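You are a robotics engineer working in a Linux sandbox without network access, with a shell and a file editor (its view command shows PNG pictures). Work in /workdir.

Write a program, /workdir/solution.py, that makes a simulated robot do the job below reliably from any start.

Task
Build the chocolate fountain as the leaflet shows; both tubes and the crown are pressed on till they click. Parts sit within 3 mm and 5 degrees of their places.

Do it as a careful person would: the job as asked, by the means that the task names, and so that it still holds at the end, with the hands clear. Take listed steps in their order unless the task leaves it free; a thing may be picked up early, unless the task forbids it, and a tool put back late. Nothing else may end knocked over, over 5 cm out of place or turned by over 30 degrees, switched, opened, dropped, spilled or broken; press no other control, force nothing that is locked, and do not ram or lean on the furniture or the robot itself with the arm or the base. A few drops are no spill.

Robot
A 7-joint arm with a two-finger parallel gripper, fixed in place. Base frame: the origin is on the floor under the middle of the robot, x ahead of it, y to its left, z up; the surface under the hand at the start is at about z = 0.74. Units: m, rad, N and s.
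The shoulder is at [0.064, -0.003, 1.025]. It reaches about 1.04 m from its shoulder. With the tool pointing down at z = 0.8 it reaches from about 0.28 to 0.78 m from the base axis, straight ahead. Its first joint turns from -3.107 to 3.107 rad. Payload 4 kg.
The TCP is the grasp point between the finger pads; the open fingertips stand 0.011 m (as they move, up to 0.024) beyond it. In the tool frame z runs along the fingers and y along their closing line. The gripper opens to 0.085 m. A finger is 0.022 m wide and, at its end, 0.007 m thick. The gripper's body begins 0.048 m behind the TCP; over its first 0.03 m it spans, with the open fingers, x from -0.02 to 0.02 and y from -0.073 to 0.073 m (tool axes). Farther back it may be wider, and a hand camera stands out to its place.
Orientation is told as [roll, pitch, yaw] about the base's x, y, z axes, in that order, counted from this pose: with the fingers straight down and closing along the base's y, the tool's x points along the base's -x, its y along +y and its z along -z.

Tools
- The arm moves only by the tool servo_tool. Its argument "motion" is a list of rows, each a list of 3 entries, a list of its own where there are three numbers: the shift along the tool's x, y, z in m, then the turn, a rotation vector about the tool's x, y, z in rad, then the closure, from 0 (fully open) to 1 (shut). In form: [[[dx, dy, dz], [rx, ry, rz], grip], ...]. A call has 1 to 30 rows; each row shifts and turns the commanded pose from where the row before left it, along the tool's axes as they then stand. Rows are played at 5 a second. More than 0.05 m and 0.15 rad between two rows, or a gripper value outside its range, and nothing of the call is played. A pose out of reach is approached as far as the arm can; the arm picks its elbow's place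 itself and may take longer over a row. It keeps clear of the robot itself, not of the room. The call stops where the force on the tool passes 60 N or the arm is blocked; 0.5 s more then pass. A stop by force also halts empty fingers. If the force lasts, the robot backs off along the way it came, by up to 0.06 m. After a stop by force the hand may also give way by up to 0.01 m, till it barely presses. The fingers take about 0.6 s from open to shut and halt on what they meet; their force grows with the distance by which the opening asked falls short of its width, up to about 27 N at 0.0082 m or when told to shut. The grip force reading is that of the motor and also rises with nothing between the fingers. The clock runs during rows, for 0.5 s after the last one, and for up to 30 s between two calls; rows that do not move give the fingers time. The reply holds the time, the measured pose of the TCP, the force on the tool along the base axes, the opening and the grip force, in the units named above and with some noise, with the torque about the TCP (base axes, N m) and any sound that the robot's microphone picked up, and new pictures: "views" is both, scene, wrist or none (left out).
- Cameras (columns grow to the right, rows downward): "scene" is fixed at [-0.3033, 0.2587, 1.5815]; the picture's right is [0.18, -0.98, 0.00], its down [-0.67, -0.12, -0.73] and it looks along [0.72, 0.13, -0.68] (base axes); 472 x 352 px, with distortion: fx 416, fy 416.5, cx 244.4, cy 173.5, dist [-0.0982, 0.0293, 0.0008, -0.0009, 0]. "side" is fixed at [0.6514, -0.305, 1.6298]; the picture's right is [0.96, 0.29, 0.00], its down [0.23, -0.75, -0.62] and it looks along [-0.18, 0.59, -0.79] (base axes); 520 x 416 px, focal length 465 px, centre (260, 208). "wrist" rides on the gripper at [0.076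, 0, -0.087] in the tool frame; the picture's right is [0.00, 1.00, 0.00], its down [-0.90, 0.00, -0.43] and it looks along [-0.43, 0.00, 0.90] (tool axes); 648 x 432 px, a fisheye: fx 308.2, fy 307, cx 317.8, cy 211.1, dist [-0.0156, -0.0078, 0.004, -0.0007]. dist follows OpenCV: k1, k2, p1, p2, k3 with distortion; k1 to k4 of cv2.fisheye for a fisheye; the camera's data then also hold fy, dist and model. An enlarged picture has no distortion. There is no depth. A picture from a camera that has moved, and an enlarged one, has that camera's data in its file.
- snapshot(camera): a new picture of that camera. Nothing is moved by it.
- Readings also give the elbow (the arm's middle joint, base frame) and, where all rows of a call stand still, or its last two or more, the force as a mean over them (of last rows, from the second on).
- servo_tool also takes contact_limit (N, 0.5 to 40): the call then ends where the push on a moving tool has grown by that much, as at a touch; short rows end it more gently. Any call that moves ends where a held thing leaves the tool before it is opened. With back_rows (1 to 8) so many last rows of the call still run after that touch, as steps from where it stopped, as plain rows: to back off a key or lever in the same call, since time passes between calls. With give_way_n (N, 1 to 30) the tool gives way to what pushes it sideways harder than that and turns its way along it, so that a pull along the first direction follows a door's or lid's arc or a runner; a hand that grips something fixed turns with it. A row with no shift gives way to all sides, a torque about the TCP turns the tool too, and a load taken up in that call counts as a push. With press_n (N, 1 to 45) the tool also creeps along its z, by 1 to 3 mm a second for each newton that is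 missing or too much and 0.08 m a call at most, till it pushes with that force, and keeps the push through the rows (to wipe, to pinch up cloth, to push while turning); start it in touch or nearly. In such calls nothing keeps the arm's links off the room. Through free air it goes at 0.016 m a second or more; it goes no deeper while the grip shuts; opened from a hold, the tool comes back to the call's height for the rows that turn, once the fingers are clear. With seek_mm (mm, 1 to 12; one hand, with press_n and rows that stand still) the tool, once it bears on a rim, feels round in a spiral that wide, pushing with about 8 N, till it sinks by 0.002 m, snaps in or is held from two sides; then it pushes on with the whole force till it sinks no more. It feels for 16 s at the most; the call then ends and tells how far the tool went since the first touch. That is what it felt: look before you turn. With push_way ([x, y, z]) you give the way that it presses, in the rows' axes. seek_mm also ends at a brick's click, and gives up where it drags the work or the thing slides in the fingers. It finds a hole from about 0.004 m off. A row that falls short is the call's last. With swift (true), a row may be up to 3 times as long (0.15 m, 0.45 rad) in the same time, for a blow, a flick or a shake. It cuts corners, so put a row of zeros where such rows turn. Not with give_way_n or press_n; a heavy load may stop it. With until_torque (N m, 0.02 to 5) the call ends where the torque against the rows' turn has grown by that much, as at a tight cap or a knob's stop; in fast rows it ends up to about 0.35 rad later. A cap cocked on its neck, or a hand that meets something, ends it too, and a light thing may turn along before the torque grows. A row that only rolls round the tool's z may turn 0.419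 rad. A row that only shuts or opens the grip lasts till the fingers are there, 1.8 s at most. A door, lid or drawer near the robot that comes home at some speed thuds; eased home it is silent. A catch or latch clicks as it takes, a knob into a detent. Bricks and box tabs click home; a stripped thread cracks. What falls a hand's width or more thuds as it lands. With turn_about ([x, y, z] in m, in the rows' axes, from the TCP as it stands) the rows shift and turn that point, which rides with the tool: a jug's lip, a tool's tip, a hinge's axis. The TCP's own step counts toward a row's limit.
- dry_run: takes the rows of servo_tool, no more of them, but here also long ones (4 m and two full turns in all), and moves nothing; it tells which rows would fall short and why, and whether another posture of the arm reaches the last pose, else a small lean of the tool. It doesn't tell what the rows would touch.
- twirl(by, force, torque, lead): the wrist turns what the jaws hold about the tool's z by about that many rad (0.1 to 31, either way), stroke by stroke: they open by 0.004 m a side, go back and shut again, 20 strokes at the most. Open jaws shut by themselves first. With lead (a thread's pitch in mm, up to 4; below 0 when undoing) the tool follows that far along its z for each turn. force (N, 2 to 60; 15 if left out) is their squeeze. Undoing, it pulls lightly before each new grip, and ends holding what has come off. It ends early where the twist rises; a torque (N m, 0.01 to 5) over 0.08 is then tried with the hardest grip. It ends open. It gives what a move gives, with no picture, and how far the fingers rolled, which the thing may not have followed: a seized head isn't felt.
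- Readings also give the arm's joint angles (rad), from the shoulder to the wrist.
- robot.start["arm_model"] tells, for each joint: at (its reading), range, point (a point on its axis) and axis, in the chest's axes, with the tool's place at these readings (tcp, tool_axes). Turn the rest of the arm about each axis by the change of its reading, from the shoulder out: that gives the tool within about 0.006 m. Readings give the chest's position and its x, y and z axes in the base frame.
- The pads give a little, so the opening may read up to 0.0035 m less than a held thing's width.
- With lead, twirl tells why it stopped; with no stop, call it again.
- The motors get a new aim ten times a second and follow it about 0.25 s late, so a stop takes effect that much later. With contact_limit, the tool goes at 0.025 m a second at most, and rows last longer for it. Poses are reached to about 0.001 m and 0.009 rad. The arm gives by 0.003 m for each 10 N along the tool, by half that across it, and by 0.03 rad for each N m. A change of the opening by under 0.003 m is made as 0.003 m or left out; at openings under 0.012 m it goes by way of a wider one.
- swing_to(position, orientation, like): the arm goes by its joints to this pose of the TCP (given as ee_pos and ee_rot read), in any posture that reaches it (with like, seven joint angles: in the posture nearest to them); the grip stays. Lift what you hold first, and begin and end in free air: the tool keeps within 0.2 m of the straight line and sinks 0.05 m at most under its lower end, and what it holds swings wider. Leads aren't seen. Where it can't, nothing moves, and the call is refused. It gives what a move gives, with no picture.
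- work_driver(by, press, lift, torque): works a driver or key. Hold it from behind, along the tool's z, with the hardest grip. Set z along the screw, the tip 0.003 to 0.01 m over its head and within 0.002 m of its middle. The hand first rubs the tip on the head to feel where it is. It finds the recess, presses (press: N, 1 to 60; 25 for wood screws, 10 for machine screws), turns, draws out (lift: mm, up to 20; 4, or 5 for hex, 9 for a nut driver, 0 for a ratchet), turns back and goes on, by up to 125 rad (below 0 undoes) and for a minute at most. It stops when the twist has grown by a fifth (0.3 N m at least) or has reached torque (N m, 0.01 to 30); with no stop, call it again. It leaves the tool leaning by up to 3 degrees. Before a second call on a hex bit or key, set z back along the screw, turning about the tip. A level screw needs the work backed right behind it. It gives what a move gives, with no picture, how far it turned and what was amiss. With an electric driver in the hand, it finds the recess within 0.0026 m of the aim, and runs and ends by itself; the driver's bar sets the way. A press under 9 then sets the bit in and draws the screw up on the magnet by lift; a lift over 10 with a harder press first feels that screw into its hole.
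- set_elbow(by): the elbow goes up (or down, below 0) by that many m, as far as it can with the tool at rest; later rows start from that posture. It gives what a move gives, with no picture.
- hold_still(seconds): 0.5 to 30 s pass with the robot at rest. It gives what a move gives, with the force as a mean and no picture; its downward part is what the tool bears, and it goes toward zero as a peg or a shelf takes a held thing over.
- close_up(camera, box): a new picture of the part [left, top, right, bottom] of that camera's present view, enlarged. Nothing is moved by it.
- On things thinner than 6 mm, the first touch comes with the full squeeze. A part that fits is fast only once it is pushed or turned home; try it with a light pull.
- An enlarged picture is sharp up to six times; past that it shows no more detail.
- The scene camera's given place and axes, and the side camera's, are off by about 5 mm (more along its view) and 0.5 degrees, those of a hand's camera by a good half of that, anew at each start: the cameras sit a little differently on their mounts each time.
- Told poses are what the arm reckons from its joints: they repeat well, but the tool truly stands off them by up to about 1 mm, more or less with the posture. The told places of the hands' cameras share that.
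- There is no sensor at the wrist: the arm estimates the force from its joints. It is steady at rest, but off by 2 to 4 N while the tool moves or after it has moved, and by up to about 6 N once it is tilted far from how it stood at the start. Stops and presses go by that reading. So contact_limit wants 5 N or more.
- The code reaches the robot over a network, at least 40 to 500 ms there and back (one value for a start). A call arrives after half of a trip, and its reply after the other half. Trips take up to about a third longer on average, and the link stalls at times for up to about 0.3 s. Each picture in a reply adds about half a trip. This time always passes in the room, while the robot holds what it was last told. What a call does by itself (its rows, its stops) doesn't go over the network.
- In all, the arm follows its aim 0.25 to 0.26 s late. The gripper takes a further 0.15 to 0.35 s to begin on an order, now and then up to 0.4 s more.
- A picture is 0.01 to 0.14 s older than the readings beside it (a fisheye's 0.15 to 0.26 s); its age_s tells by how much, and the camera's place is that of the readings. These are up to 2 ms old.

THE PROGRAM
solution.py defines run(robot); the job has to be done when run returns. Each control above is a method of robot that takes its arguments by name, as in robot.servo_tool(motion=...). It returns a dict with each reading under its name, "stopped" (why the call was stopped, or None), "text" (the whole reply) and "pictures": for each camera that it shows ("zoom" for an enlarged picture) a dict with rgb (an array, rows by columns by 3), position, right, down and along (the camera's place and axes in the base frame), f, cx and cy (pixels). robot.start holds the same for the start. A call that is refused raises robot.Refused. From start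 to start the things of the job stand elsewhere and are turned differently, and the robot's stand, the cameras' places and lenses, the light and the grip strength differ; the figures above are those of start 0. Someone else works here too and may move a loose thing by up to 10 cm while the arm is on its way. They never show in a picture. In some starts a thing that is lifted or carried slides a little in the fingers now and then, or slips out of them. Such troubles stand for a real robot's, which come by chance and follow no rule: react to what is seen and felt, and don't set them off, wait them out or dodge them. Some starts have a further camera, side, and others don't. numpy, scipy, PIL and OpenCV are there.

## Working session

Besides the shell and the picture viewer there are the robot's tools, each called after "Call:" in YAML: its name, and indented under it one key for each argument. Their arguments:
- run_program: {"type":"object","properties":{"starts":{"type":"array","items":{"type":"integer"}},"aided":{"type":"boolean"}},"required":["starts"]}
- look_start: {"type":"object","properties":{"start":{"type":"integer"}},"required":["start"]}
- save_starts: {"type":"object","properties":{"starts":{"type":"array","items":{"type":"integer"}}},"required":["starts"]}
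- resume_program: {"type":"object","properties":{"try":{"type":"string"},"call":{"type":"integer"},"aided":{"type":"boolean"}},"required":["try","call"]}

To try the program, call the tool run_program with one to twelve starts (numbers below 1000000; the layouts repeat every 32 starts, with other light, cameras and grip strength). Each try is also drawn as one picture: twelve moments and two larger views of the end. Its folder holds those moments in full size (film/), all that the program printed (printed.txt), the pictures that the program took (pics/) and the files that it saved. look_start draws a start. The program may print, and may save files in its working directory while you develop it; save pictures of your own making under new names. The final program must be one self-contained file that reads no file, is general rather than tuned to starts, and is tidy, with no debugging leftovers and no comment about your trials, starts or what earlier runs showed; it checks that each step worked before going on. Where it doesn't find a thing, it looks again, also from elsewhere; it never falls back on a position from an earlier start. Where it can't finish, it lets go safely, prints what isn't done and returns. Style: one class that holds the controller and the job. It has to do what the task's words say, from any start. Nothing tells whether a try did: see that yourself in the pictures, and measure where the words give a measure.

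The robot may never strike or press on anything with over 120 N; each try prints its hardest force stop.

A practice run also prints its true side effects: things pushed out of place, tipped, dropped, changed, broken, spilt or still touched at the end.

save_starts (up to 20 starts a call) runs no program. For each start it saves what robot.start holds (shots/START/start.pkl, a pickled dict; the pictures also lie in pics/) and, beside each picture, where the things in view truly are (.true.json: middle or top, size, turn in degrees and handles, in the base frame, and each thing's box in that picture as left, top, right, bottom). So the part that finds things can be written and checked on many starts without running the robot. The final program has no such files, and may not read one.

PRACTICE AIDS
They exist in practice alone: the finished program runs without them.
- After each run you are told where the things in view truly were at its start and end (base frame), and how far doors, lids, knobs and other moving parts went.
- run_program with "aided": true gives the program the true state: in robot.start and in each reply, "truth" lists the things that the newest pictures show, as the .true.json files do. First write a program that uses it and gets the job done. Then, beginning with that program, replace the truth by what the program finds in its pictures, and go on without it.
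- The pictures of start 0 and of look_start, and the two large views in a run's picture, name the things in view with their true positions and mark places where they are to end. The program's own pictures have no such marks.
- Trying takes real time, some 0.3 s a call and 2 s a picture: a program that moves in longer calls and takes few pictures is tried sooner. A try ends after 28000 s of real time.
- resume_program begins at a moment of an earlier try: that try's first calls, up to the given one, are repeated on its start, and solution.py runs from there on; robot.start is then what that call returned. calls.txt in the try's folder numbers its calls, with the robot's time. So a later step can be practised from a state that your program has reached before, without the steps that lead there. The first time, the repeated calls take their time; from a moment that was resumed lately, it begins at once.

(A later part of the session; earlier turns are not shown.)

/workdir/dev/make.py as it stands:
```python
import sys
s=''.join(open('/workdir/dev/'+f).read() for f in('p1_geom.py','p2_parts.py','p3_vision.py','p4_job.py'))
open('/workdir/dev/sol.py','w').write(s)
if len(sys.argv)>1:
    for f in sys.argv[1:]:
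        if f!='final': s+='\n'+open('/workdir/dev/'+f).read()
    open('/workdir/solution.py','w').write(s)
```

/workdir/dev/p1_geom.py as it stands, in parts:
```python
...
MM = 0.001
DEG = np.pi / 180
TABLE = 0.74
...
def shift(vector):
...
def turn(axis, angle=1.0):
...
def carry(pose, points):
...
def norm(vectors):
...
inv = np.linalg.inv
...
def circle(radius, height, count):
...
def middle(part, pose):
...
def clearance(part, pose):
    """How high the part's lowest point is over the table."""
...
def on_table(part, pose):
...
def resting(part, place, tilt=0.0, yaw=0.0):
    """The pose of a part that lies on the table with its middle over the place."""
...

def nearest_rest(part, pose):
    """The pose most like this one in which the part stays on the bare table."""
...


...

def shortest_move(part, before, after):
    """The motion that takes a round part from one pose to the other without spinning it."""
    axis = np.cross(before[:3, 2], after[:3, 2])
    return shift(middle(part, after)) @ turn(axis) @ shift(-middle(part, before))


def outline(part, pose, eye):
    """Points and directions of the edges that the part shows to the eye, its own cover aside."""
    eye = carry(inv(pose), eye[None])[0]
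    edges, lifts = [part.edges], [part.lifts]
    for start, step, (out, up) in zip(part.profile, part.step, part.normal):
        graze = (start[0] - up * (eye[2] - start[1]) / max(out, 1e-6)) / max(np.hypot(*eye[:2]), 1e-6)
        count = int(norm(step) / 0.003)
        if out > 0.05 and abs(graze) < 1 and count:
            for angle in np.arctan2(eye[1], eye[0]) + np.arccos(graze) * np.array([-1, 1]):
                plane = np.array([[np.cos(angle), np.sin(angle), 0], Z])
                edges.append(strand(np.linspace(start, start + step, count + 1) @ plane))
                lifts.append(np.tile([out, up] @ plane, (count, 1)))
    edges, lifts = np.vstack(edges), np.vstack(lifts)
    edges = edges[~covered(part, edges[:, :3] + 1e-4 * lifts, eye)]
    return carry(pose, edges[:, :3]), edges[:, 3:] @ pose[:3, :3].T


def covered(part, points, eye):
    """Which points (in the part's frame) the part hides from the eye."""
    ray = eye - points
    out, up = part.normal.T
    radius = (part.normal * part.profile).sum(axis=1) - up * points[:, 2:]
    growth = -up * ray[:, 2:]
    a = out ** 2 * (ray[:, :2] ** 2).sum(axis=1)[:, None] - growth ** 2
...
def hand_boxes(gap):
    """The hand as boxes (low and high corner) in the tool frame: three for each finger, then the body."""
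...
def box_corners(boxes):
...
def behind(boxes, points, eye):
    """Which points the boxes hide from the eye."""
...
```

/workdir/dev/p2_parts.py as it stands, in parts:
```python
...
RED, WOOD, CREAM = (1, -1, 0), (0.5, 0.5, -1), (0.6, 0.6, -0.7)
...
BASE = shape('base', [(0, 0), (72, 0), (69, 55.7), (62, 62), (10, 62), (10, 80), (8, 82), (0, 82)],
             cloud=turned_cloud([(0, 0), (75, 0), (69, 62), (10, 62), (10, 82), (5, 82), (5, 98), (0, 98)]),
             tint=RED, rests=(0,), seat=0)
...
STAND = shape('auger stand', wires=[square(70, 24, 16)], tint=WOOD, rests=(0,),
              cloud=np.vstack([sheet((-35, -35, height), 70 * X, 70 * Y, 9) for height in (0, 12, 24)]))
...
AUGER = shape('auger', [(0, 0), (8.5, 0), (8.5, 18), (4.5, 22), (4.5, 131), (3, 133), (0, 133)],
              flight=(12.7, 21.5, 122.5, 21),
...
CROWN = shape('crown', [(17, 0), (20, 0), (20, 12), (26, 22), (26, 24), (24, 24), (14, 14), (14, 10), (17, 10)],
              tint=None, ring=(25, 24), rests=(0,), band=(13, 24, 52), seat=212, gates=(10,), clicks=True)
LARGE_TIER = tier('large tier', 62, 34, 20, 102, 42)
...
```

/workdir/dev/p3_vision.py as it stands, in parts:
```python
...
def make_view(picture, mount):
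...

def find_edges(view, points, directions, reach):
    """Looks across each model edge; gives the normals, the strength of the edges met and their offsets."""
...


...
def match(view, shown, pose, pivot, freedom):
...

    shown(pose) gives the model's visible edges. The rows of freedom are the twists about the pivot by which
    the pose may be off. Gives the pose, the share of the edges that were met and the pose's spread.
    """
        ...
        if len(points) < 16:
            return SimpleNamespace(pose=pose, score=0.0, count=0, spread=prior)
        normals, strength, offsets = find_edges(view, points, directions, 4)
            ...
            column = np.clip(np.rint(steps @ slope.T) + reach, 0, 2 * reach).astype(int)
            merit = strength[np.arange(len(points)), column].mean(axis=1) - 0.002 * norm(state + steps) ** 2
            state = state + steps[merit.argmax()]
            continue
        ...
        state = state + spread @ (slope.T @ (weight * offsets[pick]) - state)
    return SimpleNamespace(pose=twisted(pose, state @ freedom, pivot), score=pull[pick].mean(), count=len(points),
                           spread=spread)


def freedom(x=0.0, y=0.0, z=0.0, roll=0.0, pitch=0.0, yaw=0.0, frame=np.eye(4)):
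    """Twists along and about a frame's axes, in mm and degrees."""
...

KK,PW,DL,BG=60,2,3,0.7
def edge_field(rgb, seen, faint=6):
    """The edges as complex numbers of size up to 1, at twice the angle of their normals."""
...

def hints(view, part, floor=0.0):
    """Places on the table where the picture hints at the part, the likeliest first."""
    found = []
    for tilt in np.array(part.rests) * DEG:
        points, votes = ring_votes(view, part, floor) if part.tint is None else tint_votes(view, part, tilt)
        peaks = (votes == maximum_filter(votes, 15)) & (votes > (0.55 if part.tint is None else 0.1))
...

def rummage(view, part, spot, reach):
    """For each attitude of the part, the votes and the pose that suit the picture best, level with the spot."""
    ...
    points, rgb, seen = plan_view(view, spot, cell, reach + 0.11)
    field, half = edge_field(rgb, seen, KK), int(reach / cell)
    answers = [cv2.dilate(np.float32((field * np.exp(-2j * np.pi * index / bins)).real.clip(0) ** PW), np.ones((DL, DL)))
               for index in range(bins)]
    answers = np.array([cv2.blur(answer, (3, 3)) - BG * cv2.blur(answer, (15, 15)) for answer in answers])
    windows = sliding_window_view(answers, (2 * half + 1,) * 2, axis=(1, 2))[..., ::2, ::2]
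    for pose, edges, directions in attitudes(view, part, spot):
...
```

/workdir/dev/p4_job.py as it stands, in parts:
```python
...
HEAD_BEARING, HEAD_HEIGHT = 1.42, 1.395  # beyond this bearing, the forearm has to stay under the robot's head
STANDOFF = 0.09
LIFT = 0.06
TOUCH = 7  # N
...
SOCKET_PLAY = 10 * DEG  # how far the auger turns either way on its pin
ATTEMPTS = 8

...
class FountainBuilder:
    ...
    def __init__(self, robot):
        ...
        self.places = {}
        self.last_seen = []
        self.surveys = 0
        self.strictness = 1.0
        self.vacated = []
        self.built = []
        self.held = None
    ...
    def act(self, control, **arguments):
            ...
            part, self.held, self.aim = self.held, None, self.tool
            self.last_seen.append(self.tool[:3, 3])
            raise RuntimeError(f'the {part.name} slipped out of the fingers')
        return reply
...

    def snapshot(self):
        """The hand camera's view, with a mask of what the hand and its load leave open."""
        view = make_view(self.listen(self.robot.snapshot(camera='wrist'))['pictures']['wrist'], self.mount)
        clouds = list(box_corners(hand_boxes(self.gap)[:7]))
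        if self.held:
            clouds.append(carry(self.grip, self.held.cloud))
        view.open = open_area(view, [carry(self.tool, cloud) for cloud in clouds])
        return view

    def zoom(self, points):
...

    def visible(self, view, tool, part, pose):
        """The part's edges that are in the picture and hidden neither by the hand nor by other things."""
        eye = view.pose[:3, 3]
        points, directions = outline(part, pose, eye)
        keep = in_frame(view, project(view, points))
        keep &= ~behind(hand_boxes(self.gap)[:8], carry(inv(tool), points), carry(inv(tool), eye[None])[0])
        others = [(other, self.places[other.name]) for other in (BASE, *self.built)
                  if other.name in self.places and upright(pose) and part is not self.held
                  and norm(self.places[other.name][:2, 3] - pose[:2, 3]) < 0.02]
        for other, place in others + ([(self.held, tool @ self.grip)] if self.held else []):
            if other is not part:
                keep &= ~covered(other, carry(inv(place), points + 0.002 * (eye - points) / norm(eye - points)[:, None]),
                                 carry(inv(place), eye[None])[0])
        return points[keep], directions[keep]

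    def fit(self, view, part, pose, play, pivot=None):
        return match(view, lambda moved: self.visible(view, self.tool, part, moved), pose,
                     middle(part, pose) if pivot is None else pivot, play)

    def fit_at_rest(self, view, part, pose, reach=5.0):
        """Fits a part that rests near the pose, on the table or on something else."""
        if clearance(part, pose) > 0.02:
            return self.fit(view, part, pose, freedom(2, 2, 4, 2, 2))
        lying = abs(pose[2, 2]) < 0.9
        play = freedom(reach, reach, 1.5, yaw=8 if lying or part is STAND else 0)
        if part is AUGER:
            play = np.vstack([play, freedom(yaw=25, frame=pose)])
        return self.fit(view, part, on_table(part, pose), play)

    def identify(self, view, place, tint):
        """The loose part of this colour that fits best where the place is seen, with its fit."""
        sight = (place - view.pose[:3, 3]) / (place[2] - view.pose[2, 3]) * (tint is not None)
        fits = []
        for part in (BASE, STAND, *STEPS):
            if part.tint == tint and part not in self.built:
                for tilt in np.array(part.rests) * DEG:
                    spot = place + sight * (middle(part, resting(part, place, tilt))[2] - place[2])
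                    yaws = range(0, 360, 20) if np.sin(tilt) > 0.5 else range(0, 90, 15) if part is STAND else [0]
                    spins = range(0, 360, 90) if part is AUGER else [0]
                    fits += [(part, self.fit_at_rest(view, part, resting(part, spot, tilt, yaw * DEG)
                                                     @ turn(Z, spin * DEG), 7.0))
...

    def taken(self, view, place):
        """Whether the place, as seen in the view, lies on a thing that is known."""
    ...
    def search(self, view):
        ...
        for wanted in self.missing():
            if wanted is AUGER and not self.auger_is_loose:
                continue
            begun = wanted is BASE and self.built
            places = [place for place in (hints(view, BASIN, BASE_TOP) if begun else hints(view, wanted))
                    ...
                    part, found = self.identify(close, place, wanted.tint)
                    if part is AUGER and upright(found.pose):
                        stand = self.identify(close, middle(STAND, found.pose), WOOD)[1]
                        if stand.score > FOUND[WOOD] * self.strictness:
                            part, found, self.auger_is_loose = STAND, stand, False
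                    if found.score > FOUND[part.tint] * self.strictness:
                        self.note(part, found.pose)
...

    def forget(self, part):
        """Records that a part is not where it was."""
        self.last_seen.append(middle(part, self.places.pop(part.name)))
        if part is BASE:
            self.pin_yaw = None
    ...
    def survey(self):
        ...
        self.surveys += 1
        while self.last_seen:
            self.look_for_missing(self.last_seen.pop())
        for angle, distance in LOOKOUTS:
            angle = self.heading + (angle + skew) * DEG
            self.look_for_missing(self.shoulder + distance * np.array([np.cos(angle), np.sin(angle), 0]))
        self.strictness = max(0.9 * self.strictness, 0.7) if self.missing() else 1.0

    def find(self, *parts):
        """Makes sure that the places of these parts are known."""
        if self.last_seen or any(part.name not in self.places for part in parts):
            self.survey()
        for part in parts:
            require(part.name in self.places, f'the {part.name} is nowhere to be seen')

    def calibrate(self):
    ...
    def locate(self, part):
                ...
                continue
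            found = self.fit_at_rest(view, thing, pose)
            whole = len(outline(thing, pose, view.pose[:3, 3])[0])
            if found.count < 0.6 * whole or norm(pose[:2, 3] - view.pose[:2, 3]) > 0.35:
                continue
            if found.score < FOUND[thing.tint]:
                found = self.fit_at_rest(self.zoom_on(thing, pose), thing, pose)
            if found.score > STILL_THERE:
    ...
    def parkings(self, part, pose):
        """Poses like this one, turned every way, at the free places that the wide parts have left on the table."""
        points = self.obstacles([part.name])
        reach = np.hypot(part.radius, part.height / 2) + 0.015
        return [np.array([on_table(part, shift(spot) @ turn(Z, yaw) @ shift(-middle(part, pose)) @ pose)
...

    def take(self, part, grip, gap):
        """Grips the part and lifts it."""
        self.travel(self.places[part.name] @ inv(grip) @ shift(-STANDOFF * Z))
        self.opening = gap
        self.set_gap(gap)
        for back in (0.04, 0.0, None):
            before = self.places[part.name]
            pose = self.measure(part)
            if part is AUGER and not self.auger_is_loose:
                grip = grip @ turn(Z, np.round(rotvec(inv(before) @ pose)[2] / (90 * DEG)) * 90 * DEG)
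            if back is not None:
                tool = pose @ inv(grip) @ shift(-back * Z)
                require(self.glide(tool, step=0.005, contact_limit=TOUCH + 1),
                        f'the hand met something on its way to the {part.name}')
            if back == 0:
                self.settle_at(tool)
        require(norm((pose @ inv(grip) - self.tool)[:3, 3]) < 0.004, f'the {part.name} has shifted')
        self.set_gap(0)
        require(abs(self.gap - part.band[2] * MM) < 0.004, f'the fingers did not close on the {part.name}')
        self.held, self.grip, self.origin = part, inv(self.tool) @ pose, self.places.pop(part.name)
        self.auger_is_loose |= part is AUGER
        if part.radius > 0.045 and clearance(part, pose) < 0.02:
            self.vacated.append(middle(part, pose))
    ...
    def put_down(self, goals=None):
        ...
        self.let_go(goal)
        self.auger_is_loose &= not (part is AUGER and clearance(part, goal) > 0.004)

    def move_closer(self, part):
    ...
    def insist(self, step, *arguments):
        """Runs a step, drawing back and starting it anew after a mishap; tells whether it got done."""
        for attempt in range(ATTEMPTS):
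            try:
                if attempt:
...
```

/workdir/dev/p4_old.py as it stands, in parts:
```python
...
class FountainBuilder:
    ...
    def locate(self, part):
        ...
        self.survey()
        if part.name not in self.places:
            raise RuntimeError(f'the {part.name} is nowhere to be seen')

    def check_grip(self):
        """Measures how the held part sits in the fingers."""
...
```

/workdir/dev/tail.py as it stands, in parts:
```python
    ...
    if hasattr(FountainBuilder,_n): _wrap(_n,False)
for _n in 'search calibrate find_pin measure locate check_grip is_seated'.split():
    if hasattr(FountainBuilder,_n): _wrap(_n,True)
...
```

```bash
cd /workdir/dev && python - <<'E'
import re
def sub(f,a,b,n=1):
    s=open(f).read(); assert s.count(a)>=1,(f,a); assert n==0 or s.count(a)==n,(f,a,s.count(a)); open(f,'w').write(s.replace(a,b))
# ---- p1
s=open('p1_geom.py').read()
i=s.index('def nearest_rest'); j=s.index('def outline')
s=s[:i]+'''def shortest_move(part, before, after):
    """The motion that takes a round part from one pose to the other without spinning it."""
    angle = np.arccos(np.clip(before[:3, 2] @ after[:3, 2], -1, 1))
    tip = turn(np.cross(before[:3, 2], after[:3, 2]) / np.sinc(angle / np.pi))
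    return shift(middle(part, after)) @ tip @ shift(-middle(part, before))


def nearest_rest(part, pose):
    """The pose most like this one in which the part stays on the bare table."""
    tilt = min(np.array(part.rests) * DEG, key=lambda rest: abs(rest - np.arccos(np.clip(pose[2, 2], -1, 1))))
    rest = resting(part, middle(part, pose), tilt, np.arctan2(pose[1, 2], pose[0, 2]))
    return shortest_move(part, pose, rest) @ pose


def is_resting(part, pose):
    return norm((nearest_rest(part, pose) - pose)[:3, 2]) < 2 * DEG and abs(clearance(part, pose)) < 0.006


def twins(part, pose):
    """The pose, then those in which a part with a flight looks much the same: screwed on, or end for end."""
    if not part.flight:
        return [pose]
    _, start, end, pitch = np.array(part.flight) * MM
    waist = shift((start + end) / 2 * Z) @ turn(Z, np.pi * (end - start) / pitch)
    return [pose @ flip @ shift(quarters * pitch / 4 * Z) @ turn(Z, quarters * 90 * DEG)
            for flip in (np.eye(4), waist @ turn(X, np.pi) @ inv(waist)) for quarters in (0, -1, 1, -2, 2)]


'''+s[j:]
open('p1_geom.py','w').write(s)
# ---- p2
sub('p2_parts.py',"tint=None, ring=(25, 24), rests=(0,),","tint=None, ring=(25, 24), rests=(0, 74.7),")
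# ---- p3
sub('p3_vision.py',"KK,PW,DL,BG=60,2,3,0.7\n","")
sub('p3_vision.py',"edge_field(rgb, seen, KK)","edge_field(rgb, seen, faint=60)")
sub('p3_vision.py',"""    answers = [cv2.dilate(np.float32((field * np.exp(-2j * np.pi * index / bins)).real.clip(0) ** PW), np.ones((DL, DL)))
               for index in range(bins)]
    answers = np.array([cv2.blur(answer, (3, 3)) - BG * cv2.blur(answer, (15, 15)) for answer in answers])
""","""    answers = [np.float32((field * np.exp(-2j * np.pi * index / bins)).real.clip(0) ** 2) for index in range(bins)]
    answers = [cv2.dilate(answer, np.ones((3, 3))) for answer in answers]
    answers = np.array([cv2.blur(answer, (3, 3)) - 0.7 * cv2.blur(answer, (15, 15)) for answer in answers])
""")
sub('p3_vision.py',"""    for tilt in np.array(part.rests) * DEG:
        points, votes = ring_votes""","""    for tilt in plain_tilts(part):
        points, votes = ring_votes""")
sub('p3_vision.py',"def hints(view, part, floor=0.0):",'''def plain_tilts(part):
    """The tilts at which a part is told from afar: by its colour at any rest, by its circle only upright."""
    return np.array(part.rests if part.tint else [0]) * DEG


def hints(view, part, floor=0.0):''')
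sub('p3_vision.py',"def rummage(view, part, spot, reach):","def best_shifts(view, part, spot, reach):")
sub('p3_vision.py',"Gives the pose, the share of the edges that were met and the pose's spread.","Gives the pose, the share of the edges that were met and how many showed.")
sub('p3_vision.py',"score=0.0, count=0, spread=prior)","score=0.0, count=0)")
sub('p3_vision.py',""", count=len(points),
                           spread=spread)""",""", count=len(points))""")
# ---- p4
f='p4_job.py'
sub(f,"ATTEMPTS = 8","ATTEMPTS = 12")
sub(f,"        self.last_seen = []\n","        self.last_seen = {}\n        self.unvisited = []\n")
sub(f,"            self.last_seen.append(self.tool[:3, 3])\n","            self.lose(part, self.tool[:3, 3])\n")
s=open(f).read()
i=s.index("    def visible("); j=s.index("    def taken(")
s=s[:i]+'''    def visible(self, view, tool, part, pose):
        """The part's edges that are in the picture and hidden neither by the hand, its load nor the fountain."""
        eye = view.pose[:3, 3]
        points, directions = outline(part, pose, eye)
        keep = in_frame(view, project(view, points))
        keep &= ~behind(hand_boxes(self.gap)[:8], carry(inv(tool), points), carry(inv(tool), eye[None])[0])
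        others = [(self.held, tool @ self.grip)] if self.held else []
        if BASE.name in self.places and part is not self.held and norm((self.places[BASE.name] - pose)[:2, 3]) < 0.12:
            others += [(other, self.places[other.name]) for other in (BASE, *self.built)]
        raised = points + 0.002 * (eye - points) / norm(eye - points)[:, None]
        for other, place in others:
            if other is not part:
                keep &= ~covered(other, carry(inv(place), raised), carry(inv(place), eye[None])[0])
        return points[keep], directions[keep]

    def fit(self, view, part, pose, play, pivot=None):
        return match(view, lambda moved: self.visible(view, self.tool, part, moved), pose,
                     middle(part, pose) if pivot is None else pivot, play)

    def fit_freely(self, view, part, pose, eye, doubt):
        """Fits a part that may lie any way, and whose distance from the eye is unsure by the doubt."""
        sight = middle(part, pose) - eye
        play = [freedom(2, 2, 2, 4, 4, frame=pose), np.r_[doubt * sight / norm(sight), 0 * Z]]
        if part.flight:
            play.append(np.r_[pose[:3, 2] * part.flight[3] * MM / 9, pose[:3, 2] * 40 * DEG])
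        return self.fit(view, part, pose, np.vstack(play))

    def fit_at_rest(self, view, part, pose, reach=5.0):
        """Fits a part that rests near the pose, on the table or on something else."""
        if part is AUGER or not is_resting(part, pose):
            fits = [self.fit_freely(view, part, twin, view.pose[:3, 3], 0.003) for twin in twins(part, pose)]
            return max(fits, key=lambda fit: fit.score * (1.1 if fit is fits[0] else 1))
        lying = abs(pose[2, 2]) < 0.9
        return self.fit(view, part, on_table(part, pose), freedom(reach, reach, 1.5, yaw=8 * (lying or part is STAND)))

    def identify(self, view, place, tint):
        """The loose part of this colour that fits best where the place is seen, with its fit."""
        sight = (place - view.pose[:3, 3]) / (place[2] - view.pose[2, 3]) * (tint is not None)
        fits = []
        for part in (BASE, STAND, *STEPS):
            if part.tint == tint and part not in self.built:
                for tilt in plain_tilts(part):
                    spot = place + sight * (middle(part, resting(part, place, tilt))[2] - place[2])
                    yaws = range(0, 360, 20) if np.sin(tilt) > 0.5 else range(0, 90, 15) if part is STAND else [0]
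                    fits += [(part, self.fit_at_rest(view, part, resting(part, spot, tilt, yaw * DEG), 7.0))
                             for yaw in yaws]
        return max(fits, key=lambda entry: merit(entry[1]))

    def missing(self):
        """The things to be looked for on the table; the auger is found with its stand."""
        return [part for part in (BASE, STAND, *STEPS)
                if part.name not in self.places and all(part is not other for other in (AUGER, self.held, *self.built))]

'''+s[j:]
open(f,'w').write(s)
sub(f,"""            if wanted is AUGER and not self.auger_is_loose:
                continue
            begun""","""            begun""")
sub(f,"""                    if part is AUGER and upright(found.pose):
                        stand = self.identify(close, middle(STAND, found.pose), WOOD)[1]
                        if stand.score > FOUND[WOOD] * self.strictness:
                            part, found, self.auger_is_loose = STAND, stand, False
""","")
sub(f,"""    def forget(self, part):
        \"\"\"Records that a part is not where it was.\"\"\"
        self.last_seen.append(middle(part, self.places.pop(part.name)))
""","""    def lose(self, part, place):
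        self.last_seen[part.name] = place
        self.unvisited.append(place)

    def forget(self, part):
        \"\"\"Records that a part is not where it was.\"\"\"
        self.lose(part, middle(part, self.places.pop(part.name)))
""")
sub(f,"""        while self.last_seen:
            self.look_for_missing(self.last_seen.pop())
""","""        while self.unvisited:
            self.look_for_missing(self.unvisited.pop())
""")
sub(f,"""    def find(self, *parts):
        \"\"\"Makes sure that the places of these parts are known.\"\"\"
        if self.last_seen or any(part.name not in self.places for part in parts):
            self.survey()
        for part in parts:
""",'''    def guesses(self, part, spot):
        """Fits of the part, lying any way and at any likely height, in an enlarged picture round a spot of the table."""
        size, eye = np.hypot(part.radius, part.height / 2), self.view_from(self.tool).pose[:3, 3]
        view = self.zoom(spot + circle(WINDOW + size, 0, 12))
        view.open = open_area(view, self.blinds())
        for name, pose in self.places.items():
            blot_out(view, *self.visible(view, self.tool, self.things[name], pose))
        points, votes = self.obstacles(), []
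        for height in np.arange(TABLE + 0.013, self.clear_height(), 0.025):
            here = spot + (eye - spot) * (height - spot[2]) / (eye[2] - spot[2])
            if height - size < points[norm((points - here)[:, :2]) < WINDOW + size, 2].max(initial=TABLE):
                votes += best_shifts(view, part, here, WINDOW)
        return [self.fit_freely(view, part, pose, eye, 0.01) for _, pose in sorted(votes, key=lambda v: -v[0])[:16]]

    def is_borne(self, part, pose):
        """Whether a part in this pose lies on the table or against another thing."""
        apart = norm(self.obstacles()[:, None] - carry(pose, part.cloud)[::3]).min()
        return -0.006 < clearance(part, pose) and min(apart - 0.006, clearance(part, pose)) < 0.006

    def search_fallen(self, part):
        """Looks round where it was last seen for a part that may lie any way, and checks the finds from elsewhere."""
        self.set_gap(0)
        place = np.r_[self.last_seen[part.name][:2] + circle(0.03, 0, 5)[self.surveys % 5, :2], TABLE]
        self.overlook(place, 0.48)
        view = self.snapshot()
        eye = view.pose[:3, 3]
        spots = [place, *(place + circle(1.7 * WINDOW, 0, 7))]
        spots += [spot for spot in hints(view, part) if norm(spot - place) > 2 * WINDOW and self.is_near(spot)][:3]
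        fits = sorted((fit for spot in spots for fit in self.guesses(part, spot)), key=merit, reverse=True)
        finds = []
        for _ in range(3):
            spot = middle(part, fits[0].pose)
            near = [fit for fit in fits if norm(middle(part, fit.pose) - spot) < 0.04]
            fits = [fit for fit in fits if all(fit is not other for other in near)]
            self.overlook(spot + 0.1 * np.cross(Z, spot / norm(spot)), spot[2] - TABLE + 0.3)
            view = self.zoom_on(part, near[0].pose, 0.03)
            for fit in near[:5]:
                again = max((self.fit_freely(view, part, twin, eye, 0.008) for twin in twins(part, fit.pose)), key=merit)
                if self.is_borne(part, again.pose):
                    finds.append((merit(fit) + merit(again), again.pose))
        score, pose = max(finds, key=lambda find: find[0], default=(0, None))
        if score > 2 * FOUND[None] * self.strictness:
            self.note(part, pose)

    def find(self, *parts):
        """Makes sure that the places of these parts are known."""
        if self.unvisited or any(part.name not in self.places for part in parts):
            self.survey()
        for part in parts:
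            if part.name not in self.places and part.name in self.last_seen and part is not BASE:
                self.search_fallen(part)
''')
sub(f,'''        view = make_view(self.listen(self.robot.snapshot(camera='wrist'))['pictures']['wrist'], self.mount)
        clouds = list(box_corners(hand_boxes(self.gap)[:7]))
        if self.held:
            clouds.append(carry(self.grip, self.held.cloud))
        view.open = open_area(view, [carry(self.tool, cloud) for cloud in clouds])
        return view
''','''        view = make_view(self.listen(self.robot.snapshot(camera='wrist'))['pictures']['wrist'], self.mount)
        view.open = open_area(view, self.blinds())
        return view
''')
sub(f,'''    def snapshot(self):''','''    def blinds(self):
        """The hand and its load as convex clouds."""
        clouds = list(box_corners(hand_boxes(self.gap)[:7]))
        if self.held:
            clouds.append(carry(self.grip, self.held.cloud))
        return [carry(self.tool, cloud) for cloud in clouds]

    def snapshot(self):''')
sub(f,"STANDOFF = 0.09\n","WINDOW = 0.07  # how far round its middle an enlarged picture is searched for a fallen part\nSTANDOFF = 0.09\n")
sub('p3_vision.py',"def find_edges(view",'''def blot_out(view, points, directions):
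    """Takes edges that are accounted for out of the view's open area."""
    strokes = project(view, points[:, None] + np.array([[-0.004], [0.004]]) * directions[:, None])
    cv2.polylines(view.open, list(np.int32(np.rint(strokes))), False, 0, 2)


def find_edges(view''')
sub('p3_vision.py',"def freedom(x=0.0",'''def merit(fit):
    """A fit's score, lessened where few of its edges showed."""
    return fit.score * min(fit.count / 100, 1)


def freedom(x=0.0''')
sub('p3_vision.py',"merit = strength[np.arange","worth = strength[np.arange")
sub('p3_vision.py',"steps[merit.argmax()]","steps[worth.argmax()]")
# locate
sub(f,"""            found = self.fit_at_rest(view, thing, pose)
            whole""","""            found = self.fit_at_rest(view, thing, pose)
            whole""")
sub(f,"            if found.score < FOUND[thing.tint]:\n","            if found.score < FOUND[thing.tint] or thing is AUGER or not is_resting(thing, pose):\n")
# parkings
sub(f,'''        """Poses like this one, turned every way, at the free places that the wide parts have left on the table."""
        points = self.obstacles([part.name])
''','''        """Resting poses like this one, turned every way, at the free places that the wide parts have left."""
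        points, pose = self.obstacles([part.name]), nearest_rest(part, pose)
''')
# take
s=open(f).read()
i=s.index("    def take(self"); j=s.index("        self.held, self.grip, self.origin = part")
s=s[:i]+'''    def take(self, part, grip, gap):
        """Grips the part and lifts it."""
        planned = self.places[part.name]
        self.travel(planned @ inv(grip) @ shift(-STANDOFF * Z))
        self.opening = gap
        self.set_gap(gap)
        for back in (0.04, 0.0, None):
            pose = self.measure(part)
            require(norm(middle(part, pose) - middle(part, planned)) < 0.015
                    and pose[:3, 2] @ planned[:3, 2] > np.cos(15 * DEG), f'the {part.name} has shifted')
            tool = shortest_move(part, planned, pose) @ planned @ inv(grip)
            if back is not None:
                require(self.glide(tool @ shift(-back * Z), step=0.005, contact_limit=TOUCH + 1),
                        f'the hand met something on its way to the {part.name}')
            if back == 0:
                self.settle_at(tool)
        require(norm((tool - self.tool)[:3, 3]) < 0.004, f'the {part.name} has shifted')
        self.set_gap(0)
        if abs(self.gap - part.band[2] * MM) > 0.004:
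            self.forget(part if part is not AUGER or self.auger_is_loose else STAND)
            raise RuntimeError(f'the fingers did not close on the {part.name}')
'''+s[j:]
open(f,'w').write(s)
sub(f,"        self.auger_is_loose &= not (part is AUGER and clearance(part, goal) > 0.004)\n","")
E
python make.py; grep -n "last_seen\|unvisited\|upright(" p4_job.py; sed -i 's/rummage(/best_shifts(/g' rm*.py
```

```text
42:def upright(pose):
65:        self.last_seen = {}
66:        self.unvisited = []
395:        self.last_seen[part.name] = place
396:        self.unvisited.append(place)
434:        while self.unvisited:
435:            self.look_for_missing(self.unvisited.pop())
463:        place = np.r_[self.last_seen[part.name][:2] + circle(0.03, 0, 5)[self.surveys % 5, :2], TABLE]
487:        if self.unvisited or any(part.name not in self.places for part in parts):
490:            if part.name not in self.places and part.name in self.last_seen and part is not BASE:
660:        costs += 3 * np.abs(tools[:, 2, 1]) + 0.9 * np.arccos(np.clip(-tools[:, 2, 2], -1, 1)) * (not upright(pose))
663:        all_round = upright(goals[0]) and part is not AUGER
```

```bash
cd /workdir/dev && python - <<'E'
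def sub(f,a,b,n=1):
    s=open(f).read(); assert s.count(a)>=1,(f,a); assert n==0 or s.count(a)==n,(f,a,s.count(a)); open(f,'w').write(s.replace(a,b))
f='p4_job.py'
sub(f,"""        self.strictness = max(0.9 * self.strictness, 0.7) if self.missing() else 1.0
""","")
sub(f,"""            require(part.name in self.places, f'the {part.name} is nowhere to be seen')
""","""            if part.name not in self.places:
                self.strictness = max(0.9 * self.strictness, 0.7)
                raise RuntimeError(f'the {part.name} is nowhere to be seen')
""")
sub(f,"""        for attempt in range(ATTEMPTS):
""","""        self.strictness = 1.0
        for attempt in range(ATTEMPTS):
""")
sub(f,"""        view.open = open_area(view, self.blinds())
        for name, pose in self.places.items():
            blot_out(view, *self.visible(view, self.tool, self.things[name], pose))
""","""        leaflet = [carry(pose, LEAFLET.cloud) for name, pose in self.places.items() if name == LEAFLET.name]
        view.open = open_area(view, self.blinds() + leaflet)
        for name, pose in self.places.items():
            blot_out(view, *self.visible(view, self.tool, self.things[name], pose))
""")
s=open(f).read()
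i=s.index("    def search_fallen("); j=s.index("    def find(self")
s=s[:i]+'''    def confirm(self, part, fits):
        """Looks from the side at fits that lie close together; gives the merit and the pose of those that hold."""
        eye, spot = fits[0].eye, middle(part, fits[0].pose)
        tool = self.viewpoint(spot + 0.1 * np.cross(Z, spot / norm(spot)), spot[2] - TABLE + 0.3)
        if tool is None:
            return
        self.travel(tool)
        view = self.zoom_on(part, fits[0].pose, 0.03)
        for fit in fits[:5]:
            again = max((self.fit_freely(view, part, twin, eye, 0.008) for twin in twins(part, fit.pose)), key=merit)
            if self.is_borne(part, again.pose):
                yield (merit(fit) + merit(again)) / 2, again.pose

    def search_fallen(self, part):
        """Looks round where it was last seen for a part that may lie any way, also on other things."""
        self.set_gap(0)
        place = np.r_[self.last_seen[part.name][:2], TABLE] + circle(0.03, 0, 5)[self.surveys % 5]
        self.overlook(0.92 * place, 0.48)
        spots = [place, *(place + circle(1.7 * WINDOW, 0, 7))]
        spots += [spot for spot in hints(self.snapshot(), part) if norm((spot - place)[:2]) > 2 * WINDOW][:3]
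        groups = []
        for fit in sorted((fit for spot in spots for fit in self.guesses(part, spot)), key=merit, reverse=True):
            near = [group for group in groups if norm(middle(part, group[0].pose) - middle(part, fit.pose)) < 0.04]
            near[0].append(fit) if near else groups.append([fit])
        score, pose = max((find for group in groups[:3] for find in self.confirm(part, group)),
                          key=lambda find: find[0], default=(0, None))
        if score > FOUND[None] * self.strictness:
            self.note(part, pose)

'''+s[j:]
open(f,'w').write(s)
sub('p3_vision.py',"score=0.0, count=0)","score=0.0, count=0, eye=view.pose[:3, 3])")
sub('p3_vision.py',", count=len(points))",""", count=len(points),
                           eye=view.pose[:3, 3])""")
sub('p3_vision.py',"Gives the pose, the share of the edges that were met and how many showed.","Gives the pose, the share of the edges that were met, how many showed and from where.")
sub('tail.py',"for _n in 'search calibrate","""def _confirm(s,part,fits):
    keep=s.fits; s.fits=None
    out=list(FountainBuilder.confirm(s,part,fits)); t=s.robot.truth.get(_N.get(part.name,part.name)); s.fits=keep
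    _log('    confirm first',' | '.join('%.2f %s %s'%(merit(f),np.round(middle(part,f.pose)*1e3),_ang(f.pose)) for f in fits[:3]))
    _log('    confirm then ',' | '.join('%.2f %s %s'%(m,np.round(middle(part,p)*1e3),_ang(p)) for m,p in out),'TRUE',t and (t['centre'],t['tilt'],t['yaw']))
    return out
Dev.confirm=_confirm
_wrap('search_fallen',False)
for _n in 'search calibrate""")
E
python make.py tail.py drop.py && echo "Dropper.WHICH=[AUGER]; Dropper.STOP=LONG_TUBE" >> ../solution.py
cat > sf.py <<'E'
from rm4 import *
# smoke test of guesses / twins / nearest_rest
for run,name,b,v,part,true in dataset(1):
    b.tool=v.tool; b.zoom=lambda pts:v; t0=time.time()
    eye=v.pose[:3,3]; spot=true+[0.03,-0.035,0]; spot=spot+(eye-spot)*(TABLE-spot[2])/(eye[2]-spot[2])
    fits=sorted(b.guesses(part,spot),key=merit,reverse=True); f=fits[0]
    g=b.fit_at_rest(v,part,f.pose)
    print(run[-7:],'%.2f'%f.score,(middle(part,f.pose)-true)*1e3,ang(f.pose),b.is_borne(part,f.pose),'-> %.2f'%g.score,(middle(part,g.pose)-true)*1e3,ang(g.pose),is_resting(part,g.pose),ang(nearest_rest(part,g.pose)),'%.1fs'%(time.time()-t0))
E
python sf.py
```

```text
start10 0.33 [ 13.1 -14.2   0.4] tilt 109.8 az 134 True -> 0.33 [ 12.8 -14.    0. ] tilt 109.7 az 134 False tilt 90.0 az 134 2.5s
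start12 0.31 [ 53.9 -22.8 -10.3] tilt 145.2 az 135 False -> 0.35 [ 52.5 -22.5 -10.9] tilt 144.7 az 136 False tilt 90.0 az 136 2.4s
_start0 0.36 [ 2.  1. 11.] tilt 179.3 az -126 True -> 0.61 [0.3 1.8 3.7] tilt 0.4 az -44 False tilt 0.0 az -13 2.0s
_start8 0.64 [-1.5  0.9  4. ] tilt 91.7 az 15 True -> 0.66 [-1.7  0.8  4.4] tilt 91.9 az 15 True tilt 90.0 az 15 2.1s
start14 0.38 [-1.1  2.  23.3] tilt 171.1 az 122 False -> 0.40 [-1.3  2.5 20.7] tilt 171.1 az 122 False tilt 90.0 az 122 2.3s
start30 0.43 [-1.7  0.9 -1.1] tilt 91.2 az -98 True -> 0.49 [-2.   1.9 -1.6] tilt 89.2 az 83 True tilt 90.0 az 83 2.0s
_start6 0.59 [ 1.2 -1.8 -1.1] tilt 151.2 az 64 True -> 0.60 [ 1.2 -1.9 -0.9] tilt 151.2 az 63 False tilt 74.7 az 63 0.5s
```

```bash
cd /workdir/dev && cat > sf2.py <<'E'
from rm4 import *
def votes_for(b,v,part,spot,step):
    size, eye = np.hypot(part.radius, part.height / 2), v.pose[:3,3]
    points,out=b.obstacles(),[]
    for height in np.arange(TABLE + 0.013, b.clear_height(), step):
        here = spot + (eye - spot) * (height - spot[2]) / (eye[2] - spot[2])
        if height - size < points[norm((points - here)[:, :2]) < WINDOW + size, 2].max(initial=TABLE):
            out.append(sorted(best_shifts(v, part, here, WINDOW),key=lambda e:-e[0]))
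    return out
for run,name,b,v,part,true in dataset(4):
    b.tool=v.tool; t0=time.time()
    eye=v.pose[:3,3]; spot=true+[0.03,-0.035,0]; spot=spot+(eye-spot)*(TABLE-spot[2])/(eye[2]-spot[2])
    t,a=np.array(TR[run])*DEG; ax=np.array([np.sin(t)*np.cos(a),np.sin(t)*np.sin(a),np.cos(t)])
    L=votes_for(b,v,part,spot,0.025); allv=sorted((e for l in L for e in l),key=lambda e:-e[0])
    ok=lambda p: norm(middle(part,p)-true)<0.022 and abs(p[:3,2]@ax)>0.96
    rank=next((i for i,e in enumerate(allv) if ok(e[1])),-1)
    pl=[e for e in allv if b.is_borne(part,e[1])] if 0 else [e for e in allv if clearance(part,e[1])>-0.016]
    rank2=next((i for i,e in enumerate(pl) if ok(e[1])),-1)
    fits=sorted((b.fit_freely(v,part,p,eye,0.01) for _,p in pl[:24]),key=merit,reverse=True)
    r3=next((i for i,f in enumerate(fits) if ok(f.pose)),-1)
    tw=sorted((max((b.fit_freely(v,part,p,eye,0.006) for p in twins(part,f.pose)),key=merit) for f in fits[:6]),key=merit,reverse=True)
    r4=next((i for i,f in enumerate(tw) if ok(f.pose)),-1); bad=next((f for f in tw if not ok(f.pose)),None)
    print(run[-7:],name[:3],'levels',len(L),'rank',rank,rank2,'fit',r3,'twin',r4,'%.2f'%merit(tw[r4]),(middle(part,tw[r4].pose)-true)*1e3,'axis %.0f'%np.degrees(np.arccos(tw[r4].pose[:3,2]@ax)),'false %.2f'%(merit(bad) if bad else 0),'%.1fs'%(time.time()-t0))
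E
python sf2.py
```

```text
start10 155 levels 5 rank 21 18 fit 0 twin 0 0.56 [ 3.7 -7.4  8.4] axis 3 false 0.36 3.7s
start10 169 levels 5 rank 4 3 fit 0 twin 0 0.55 [ 1.7 -9.5  9.2] axis 2 false 0.00 3.8s
start10 208 levels 5 rank 1 0 fit 0 twin 0 0.59 [-1.1  0.2 -2. ] axis 2 false 0.00 4.0s
start10 213 levels 5 rank 18 16 fit 0 twin 0 0.61 [-2.3  0.6 -2.2] axis 2 false 0.39 3.5s
start12 149 levels 5 rank 13 9 fit 0 twin 0 0.57 [-0.8  3.4 -3.4] axis 0 false 0.42 3.8s
start12 253 levels 5 rank 7 4 fit 0 twin 0 0.48 [ 2.4  2.6 -1.4] axis 1 false 0.00 3.9s
start12 265 levels 5 rank 403 296 fit -1 twin -1 0.46 [101.  -71.8  59. ] axis 60 false 0.50 3.0s
start12 356 levels 5 rank 10 6 fit 0 twin 0 0.60 [-0.6  2.4 -2.7] axis 0 false 0.36 3.8s
_start0 143 levels 4 rank 0 0 fit 0 twin 0 0.63 [-2.1  3.1  0.3] axis 0 false 0.33 3.0s
_start0 155 levels 4 rank 0 0 fit 0 twin 0 0.67 [-0.   2.3  1.2] axis 0 false 0.36 3.0s
_start0 197 levels 4 rank 2 2 fit 0 twin 0 0.61 [-1.6  4.6  1.1] axis 0 false 0.29 3.2s
_start0 206 levels 4 rank 2 2 fit 0 twin 0 0.65 [-1.4  1.5 -0.6] axis 0 false 0.39 3.2s
_start8 143 levels 4 rank 0 0 fit 0 twin 0 0.66 [-1.6  0.9  4.5] axis 2 false 0.00 3.5s
_start8 148 levels 5 rank 0 0 fit 0 twin 0 0.53 [-0.8 -0.1 -1. ] axis 1 false 0.00 4.0s
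_start8 152 levels 5 rank 0 0 fit 0 twin 0 0.46 [-4.4  3.6 -5.9] axis 7 false 0.00 4.0s
_start8 153 levels 5 rank 0 0 fit 0 twin 0 0.46 [-0.8  0.3 -0.9] axis 5 false 0.00 3.9s
start14 142 levels 5 rank 4 3 fit 3 twin 0 0.54 [-0.7  0.  -0.3] axis 0 false 0.44 3.6s
start30 160 levels 4 rank 5 3 fit 0 twin 0 0.50 [-3.   2.5 -2.8] axis 1 false 0.00 3.5s
start30 161 levels 4 rank 3 2 fit 0 twin 0 0.53 [-2.4  2.3 -2. ] axis 1 false 0.00 3.5s
start30 185 levels 4 rank 1 1 fit 0 twin 0 0.50 [ 4.9  0.6 -2.2] axis 7 false 0.00 4.2s
start30 232 levels 4 rank 2 2 fit 0 twin 0 0.49 [ 2.7  2.6 -4. ] axis 5 false 0.00 3.7s
_start6 666 levels 2 rank 3 3 fit 0 twin 0 0.60 [ 1.1 -1.9 -0.9] axis 13 false 0.00 0.7s
_start6 683 levels 2 rank 2 2 fit 0 twin 0 0.61 [ 0.5 -0.9 -0.1] axis 14 false 0.00 0.8s
_start6 709 levels 2 rank 0 0 fit 0 twin 0 0.69 [ 0.6 -1.4 -0.8] axis 14 false 0.00 0.8s
_start6 728 levels 2 rank 0 0 fit 0 twin 0 0.71 [ 0.7 -1.3 -0.6] axis 13 false 0.00 0.8s
```

```bash
cd /workdir/dev && python - <<'E'
def sub(f,a,b,n=1):
    s=open(f).read(); assert s.count(a)>=1,(f,a); assert n==0 or s.count(a)==n,(f,a,s.count(a)); open(f,'w').write(s.replace(a,b))
f='p4_job.py'
sub(f,"""    def fit_at_rest(self""",'''    def fit_twins(self, view, part, pose, eye, doubt):
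        """The best free fit from the pose or, if clearly better, from one of its twins."""
        fits = [self.fit_freely(view, part, twin, eye, doubt) for twin in twins(part, pose)]
        return max(fits, key=lambda fit: merit(fit) * (1.08 if fit is fits[0] else 1))

    def fit_at_rest(self''')
sub(f,"""            fits = [self.fit_freely(view, part, twin, view.pose[:3, 3], 0.003) for twin in twins(part, pose)]
            return max(fits, key=lambda fit: fit.score * (1.1 if fit is fits[0] else 1))
""","""            return self.fit_twins(view, part, pose, view.pose[:3, 3], 0.003)
""")
sub(f,"""        return [self.fit_freely(view, part, pose, eye, 0.01) for _, pose in sorted(votes, key=lambda v: -v[0])[:16]]
""","""        poses = [pose for _, pose in sorted(votes, key=lambda vote: -vote[0])[:200] if clearance(part, pose) > -0.016]
        fits = sorted((self.fit_freely(view, part, pose, eye, 0.01) for pose in poses[:32]), key=merit, reverse=True)
        return [self.fit_twins(view, part, fit.pose, eye, 0.006) for fit in fits[:5]]
""")
sub(f,"""            again = max((self.fit_freely(view, part, twin, eye, 0.008) for twin in twins(part, fit.pose)), key=merit)
""","""            again = self.fit_twins(view, part, fit.pose, eye, 0.008)
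""")
E
python make.py tail.py drop.py && echo "Dropper.WHICH=[AUGER]; Dropper.STOP=LONG_TUBE" >> ../solution.py; python sf.py
```

```text
start10 0.56 [ 3.7 -7.4  8.4] tilt 90.6 az 137 True -> 0.57 [ 3.1 -6.4  7.1] tilt 90.4 az 137 False tilt 90.0 az 137 4.1s
start12 0.57 [-0.8  3.4 -3.4] tilt 80.6 az 155 True -> 0.58 [-1.1  3.4 -3.7] tilt 80.6 az 155 False tilt 90.0 az 155 4.3s
_start0 0.62 [-2.1  3.1  0.3] tilt 0.1 az -59 True -> 0.63 [-2.2  3.2  0.3] tilt 0.1 az -56 False tilt 0.0 az 130 3.7s
_start8 0.66 [-1.6  0.9  4.5] tilt 91.8 az 15 True -> 0.66 [-1.7  0.8  4.5] tilt 91.9 az 15 True tilt 90.0 az 15 4.2s
start14 0.54 [-0.7  0.  -0.3] tilt 0.0 az 34 True -> 0.51 [-0.7  0.2 -1.3] tilt 0.1 az 52 True tilt 0.0 az 48 4.1s
start30 0.51 [-3.2  3.  -3. ] tilt 88.9 az 82 True -> 0.50 [-3.   2.6 -2.8] tilt 89.0 az 82 True tilt 90.0 az 82 4.1s
_start6 0.60 [ 1.1 -1.9 -0.9] tilt 151.2 az 63 True -> 0.60 [ 1.1 -1.9 -0.9] tilt 151.2 az 63 False tilt 74.7 az 63 1.0s
```

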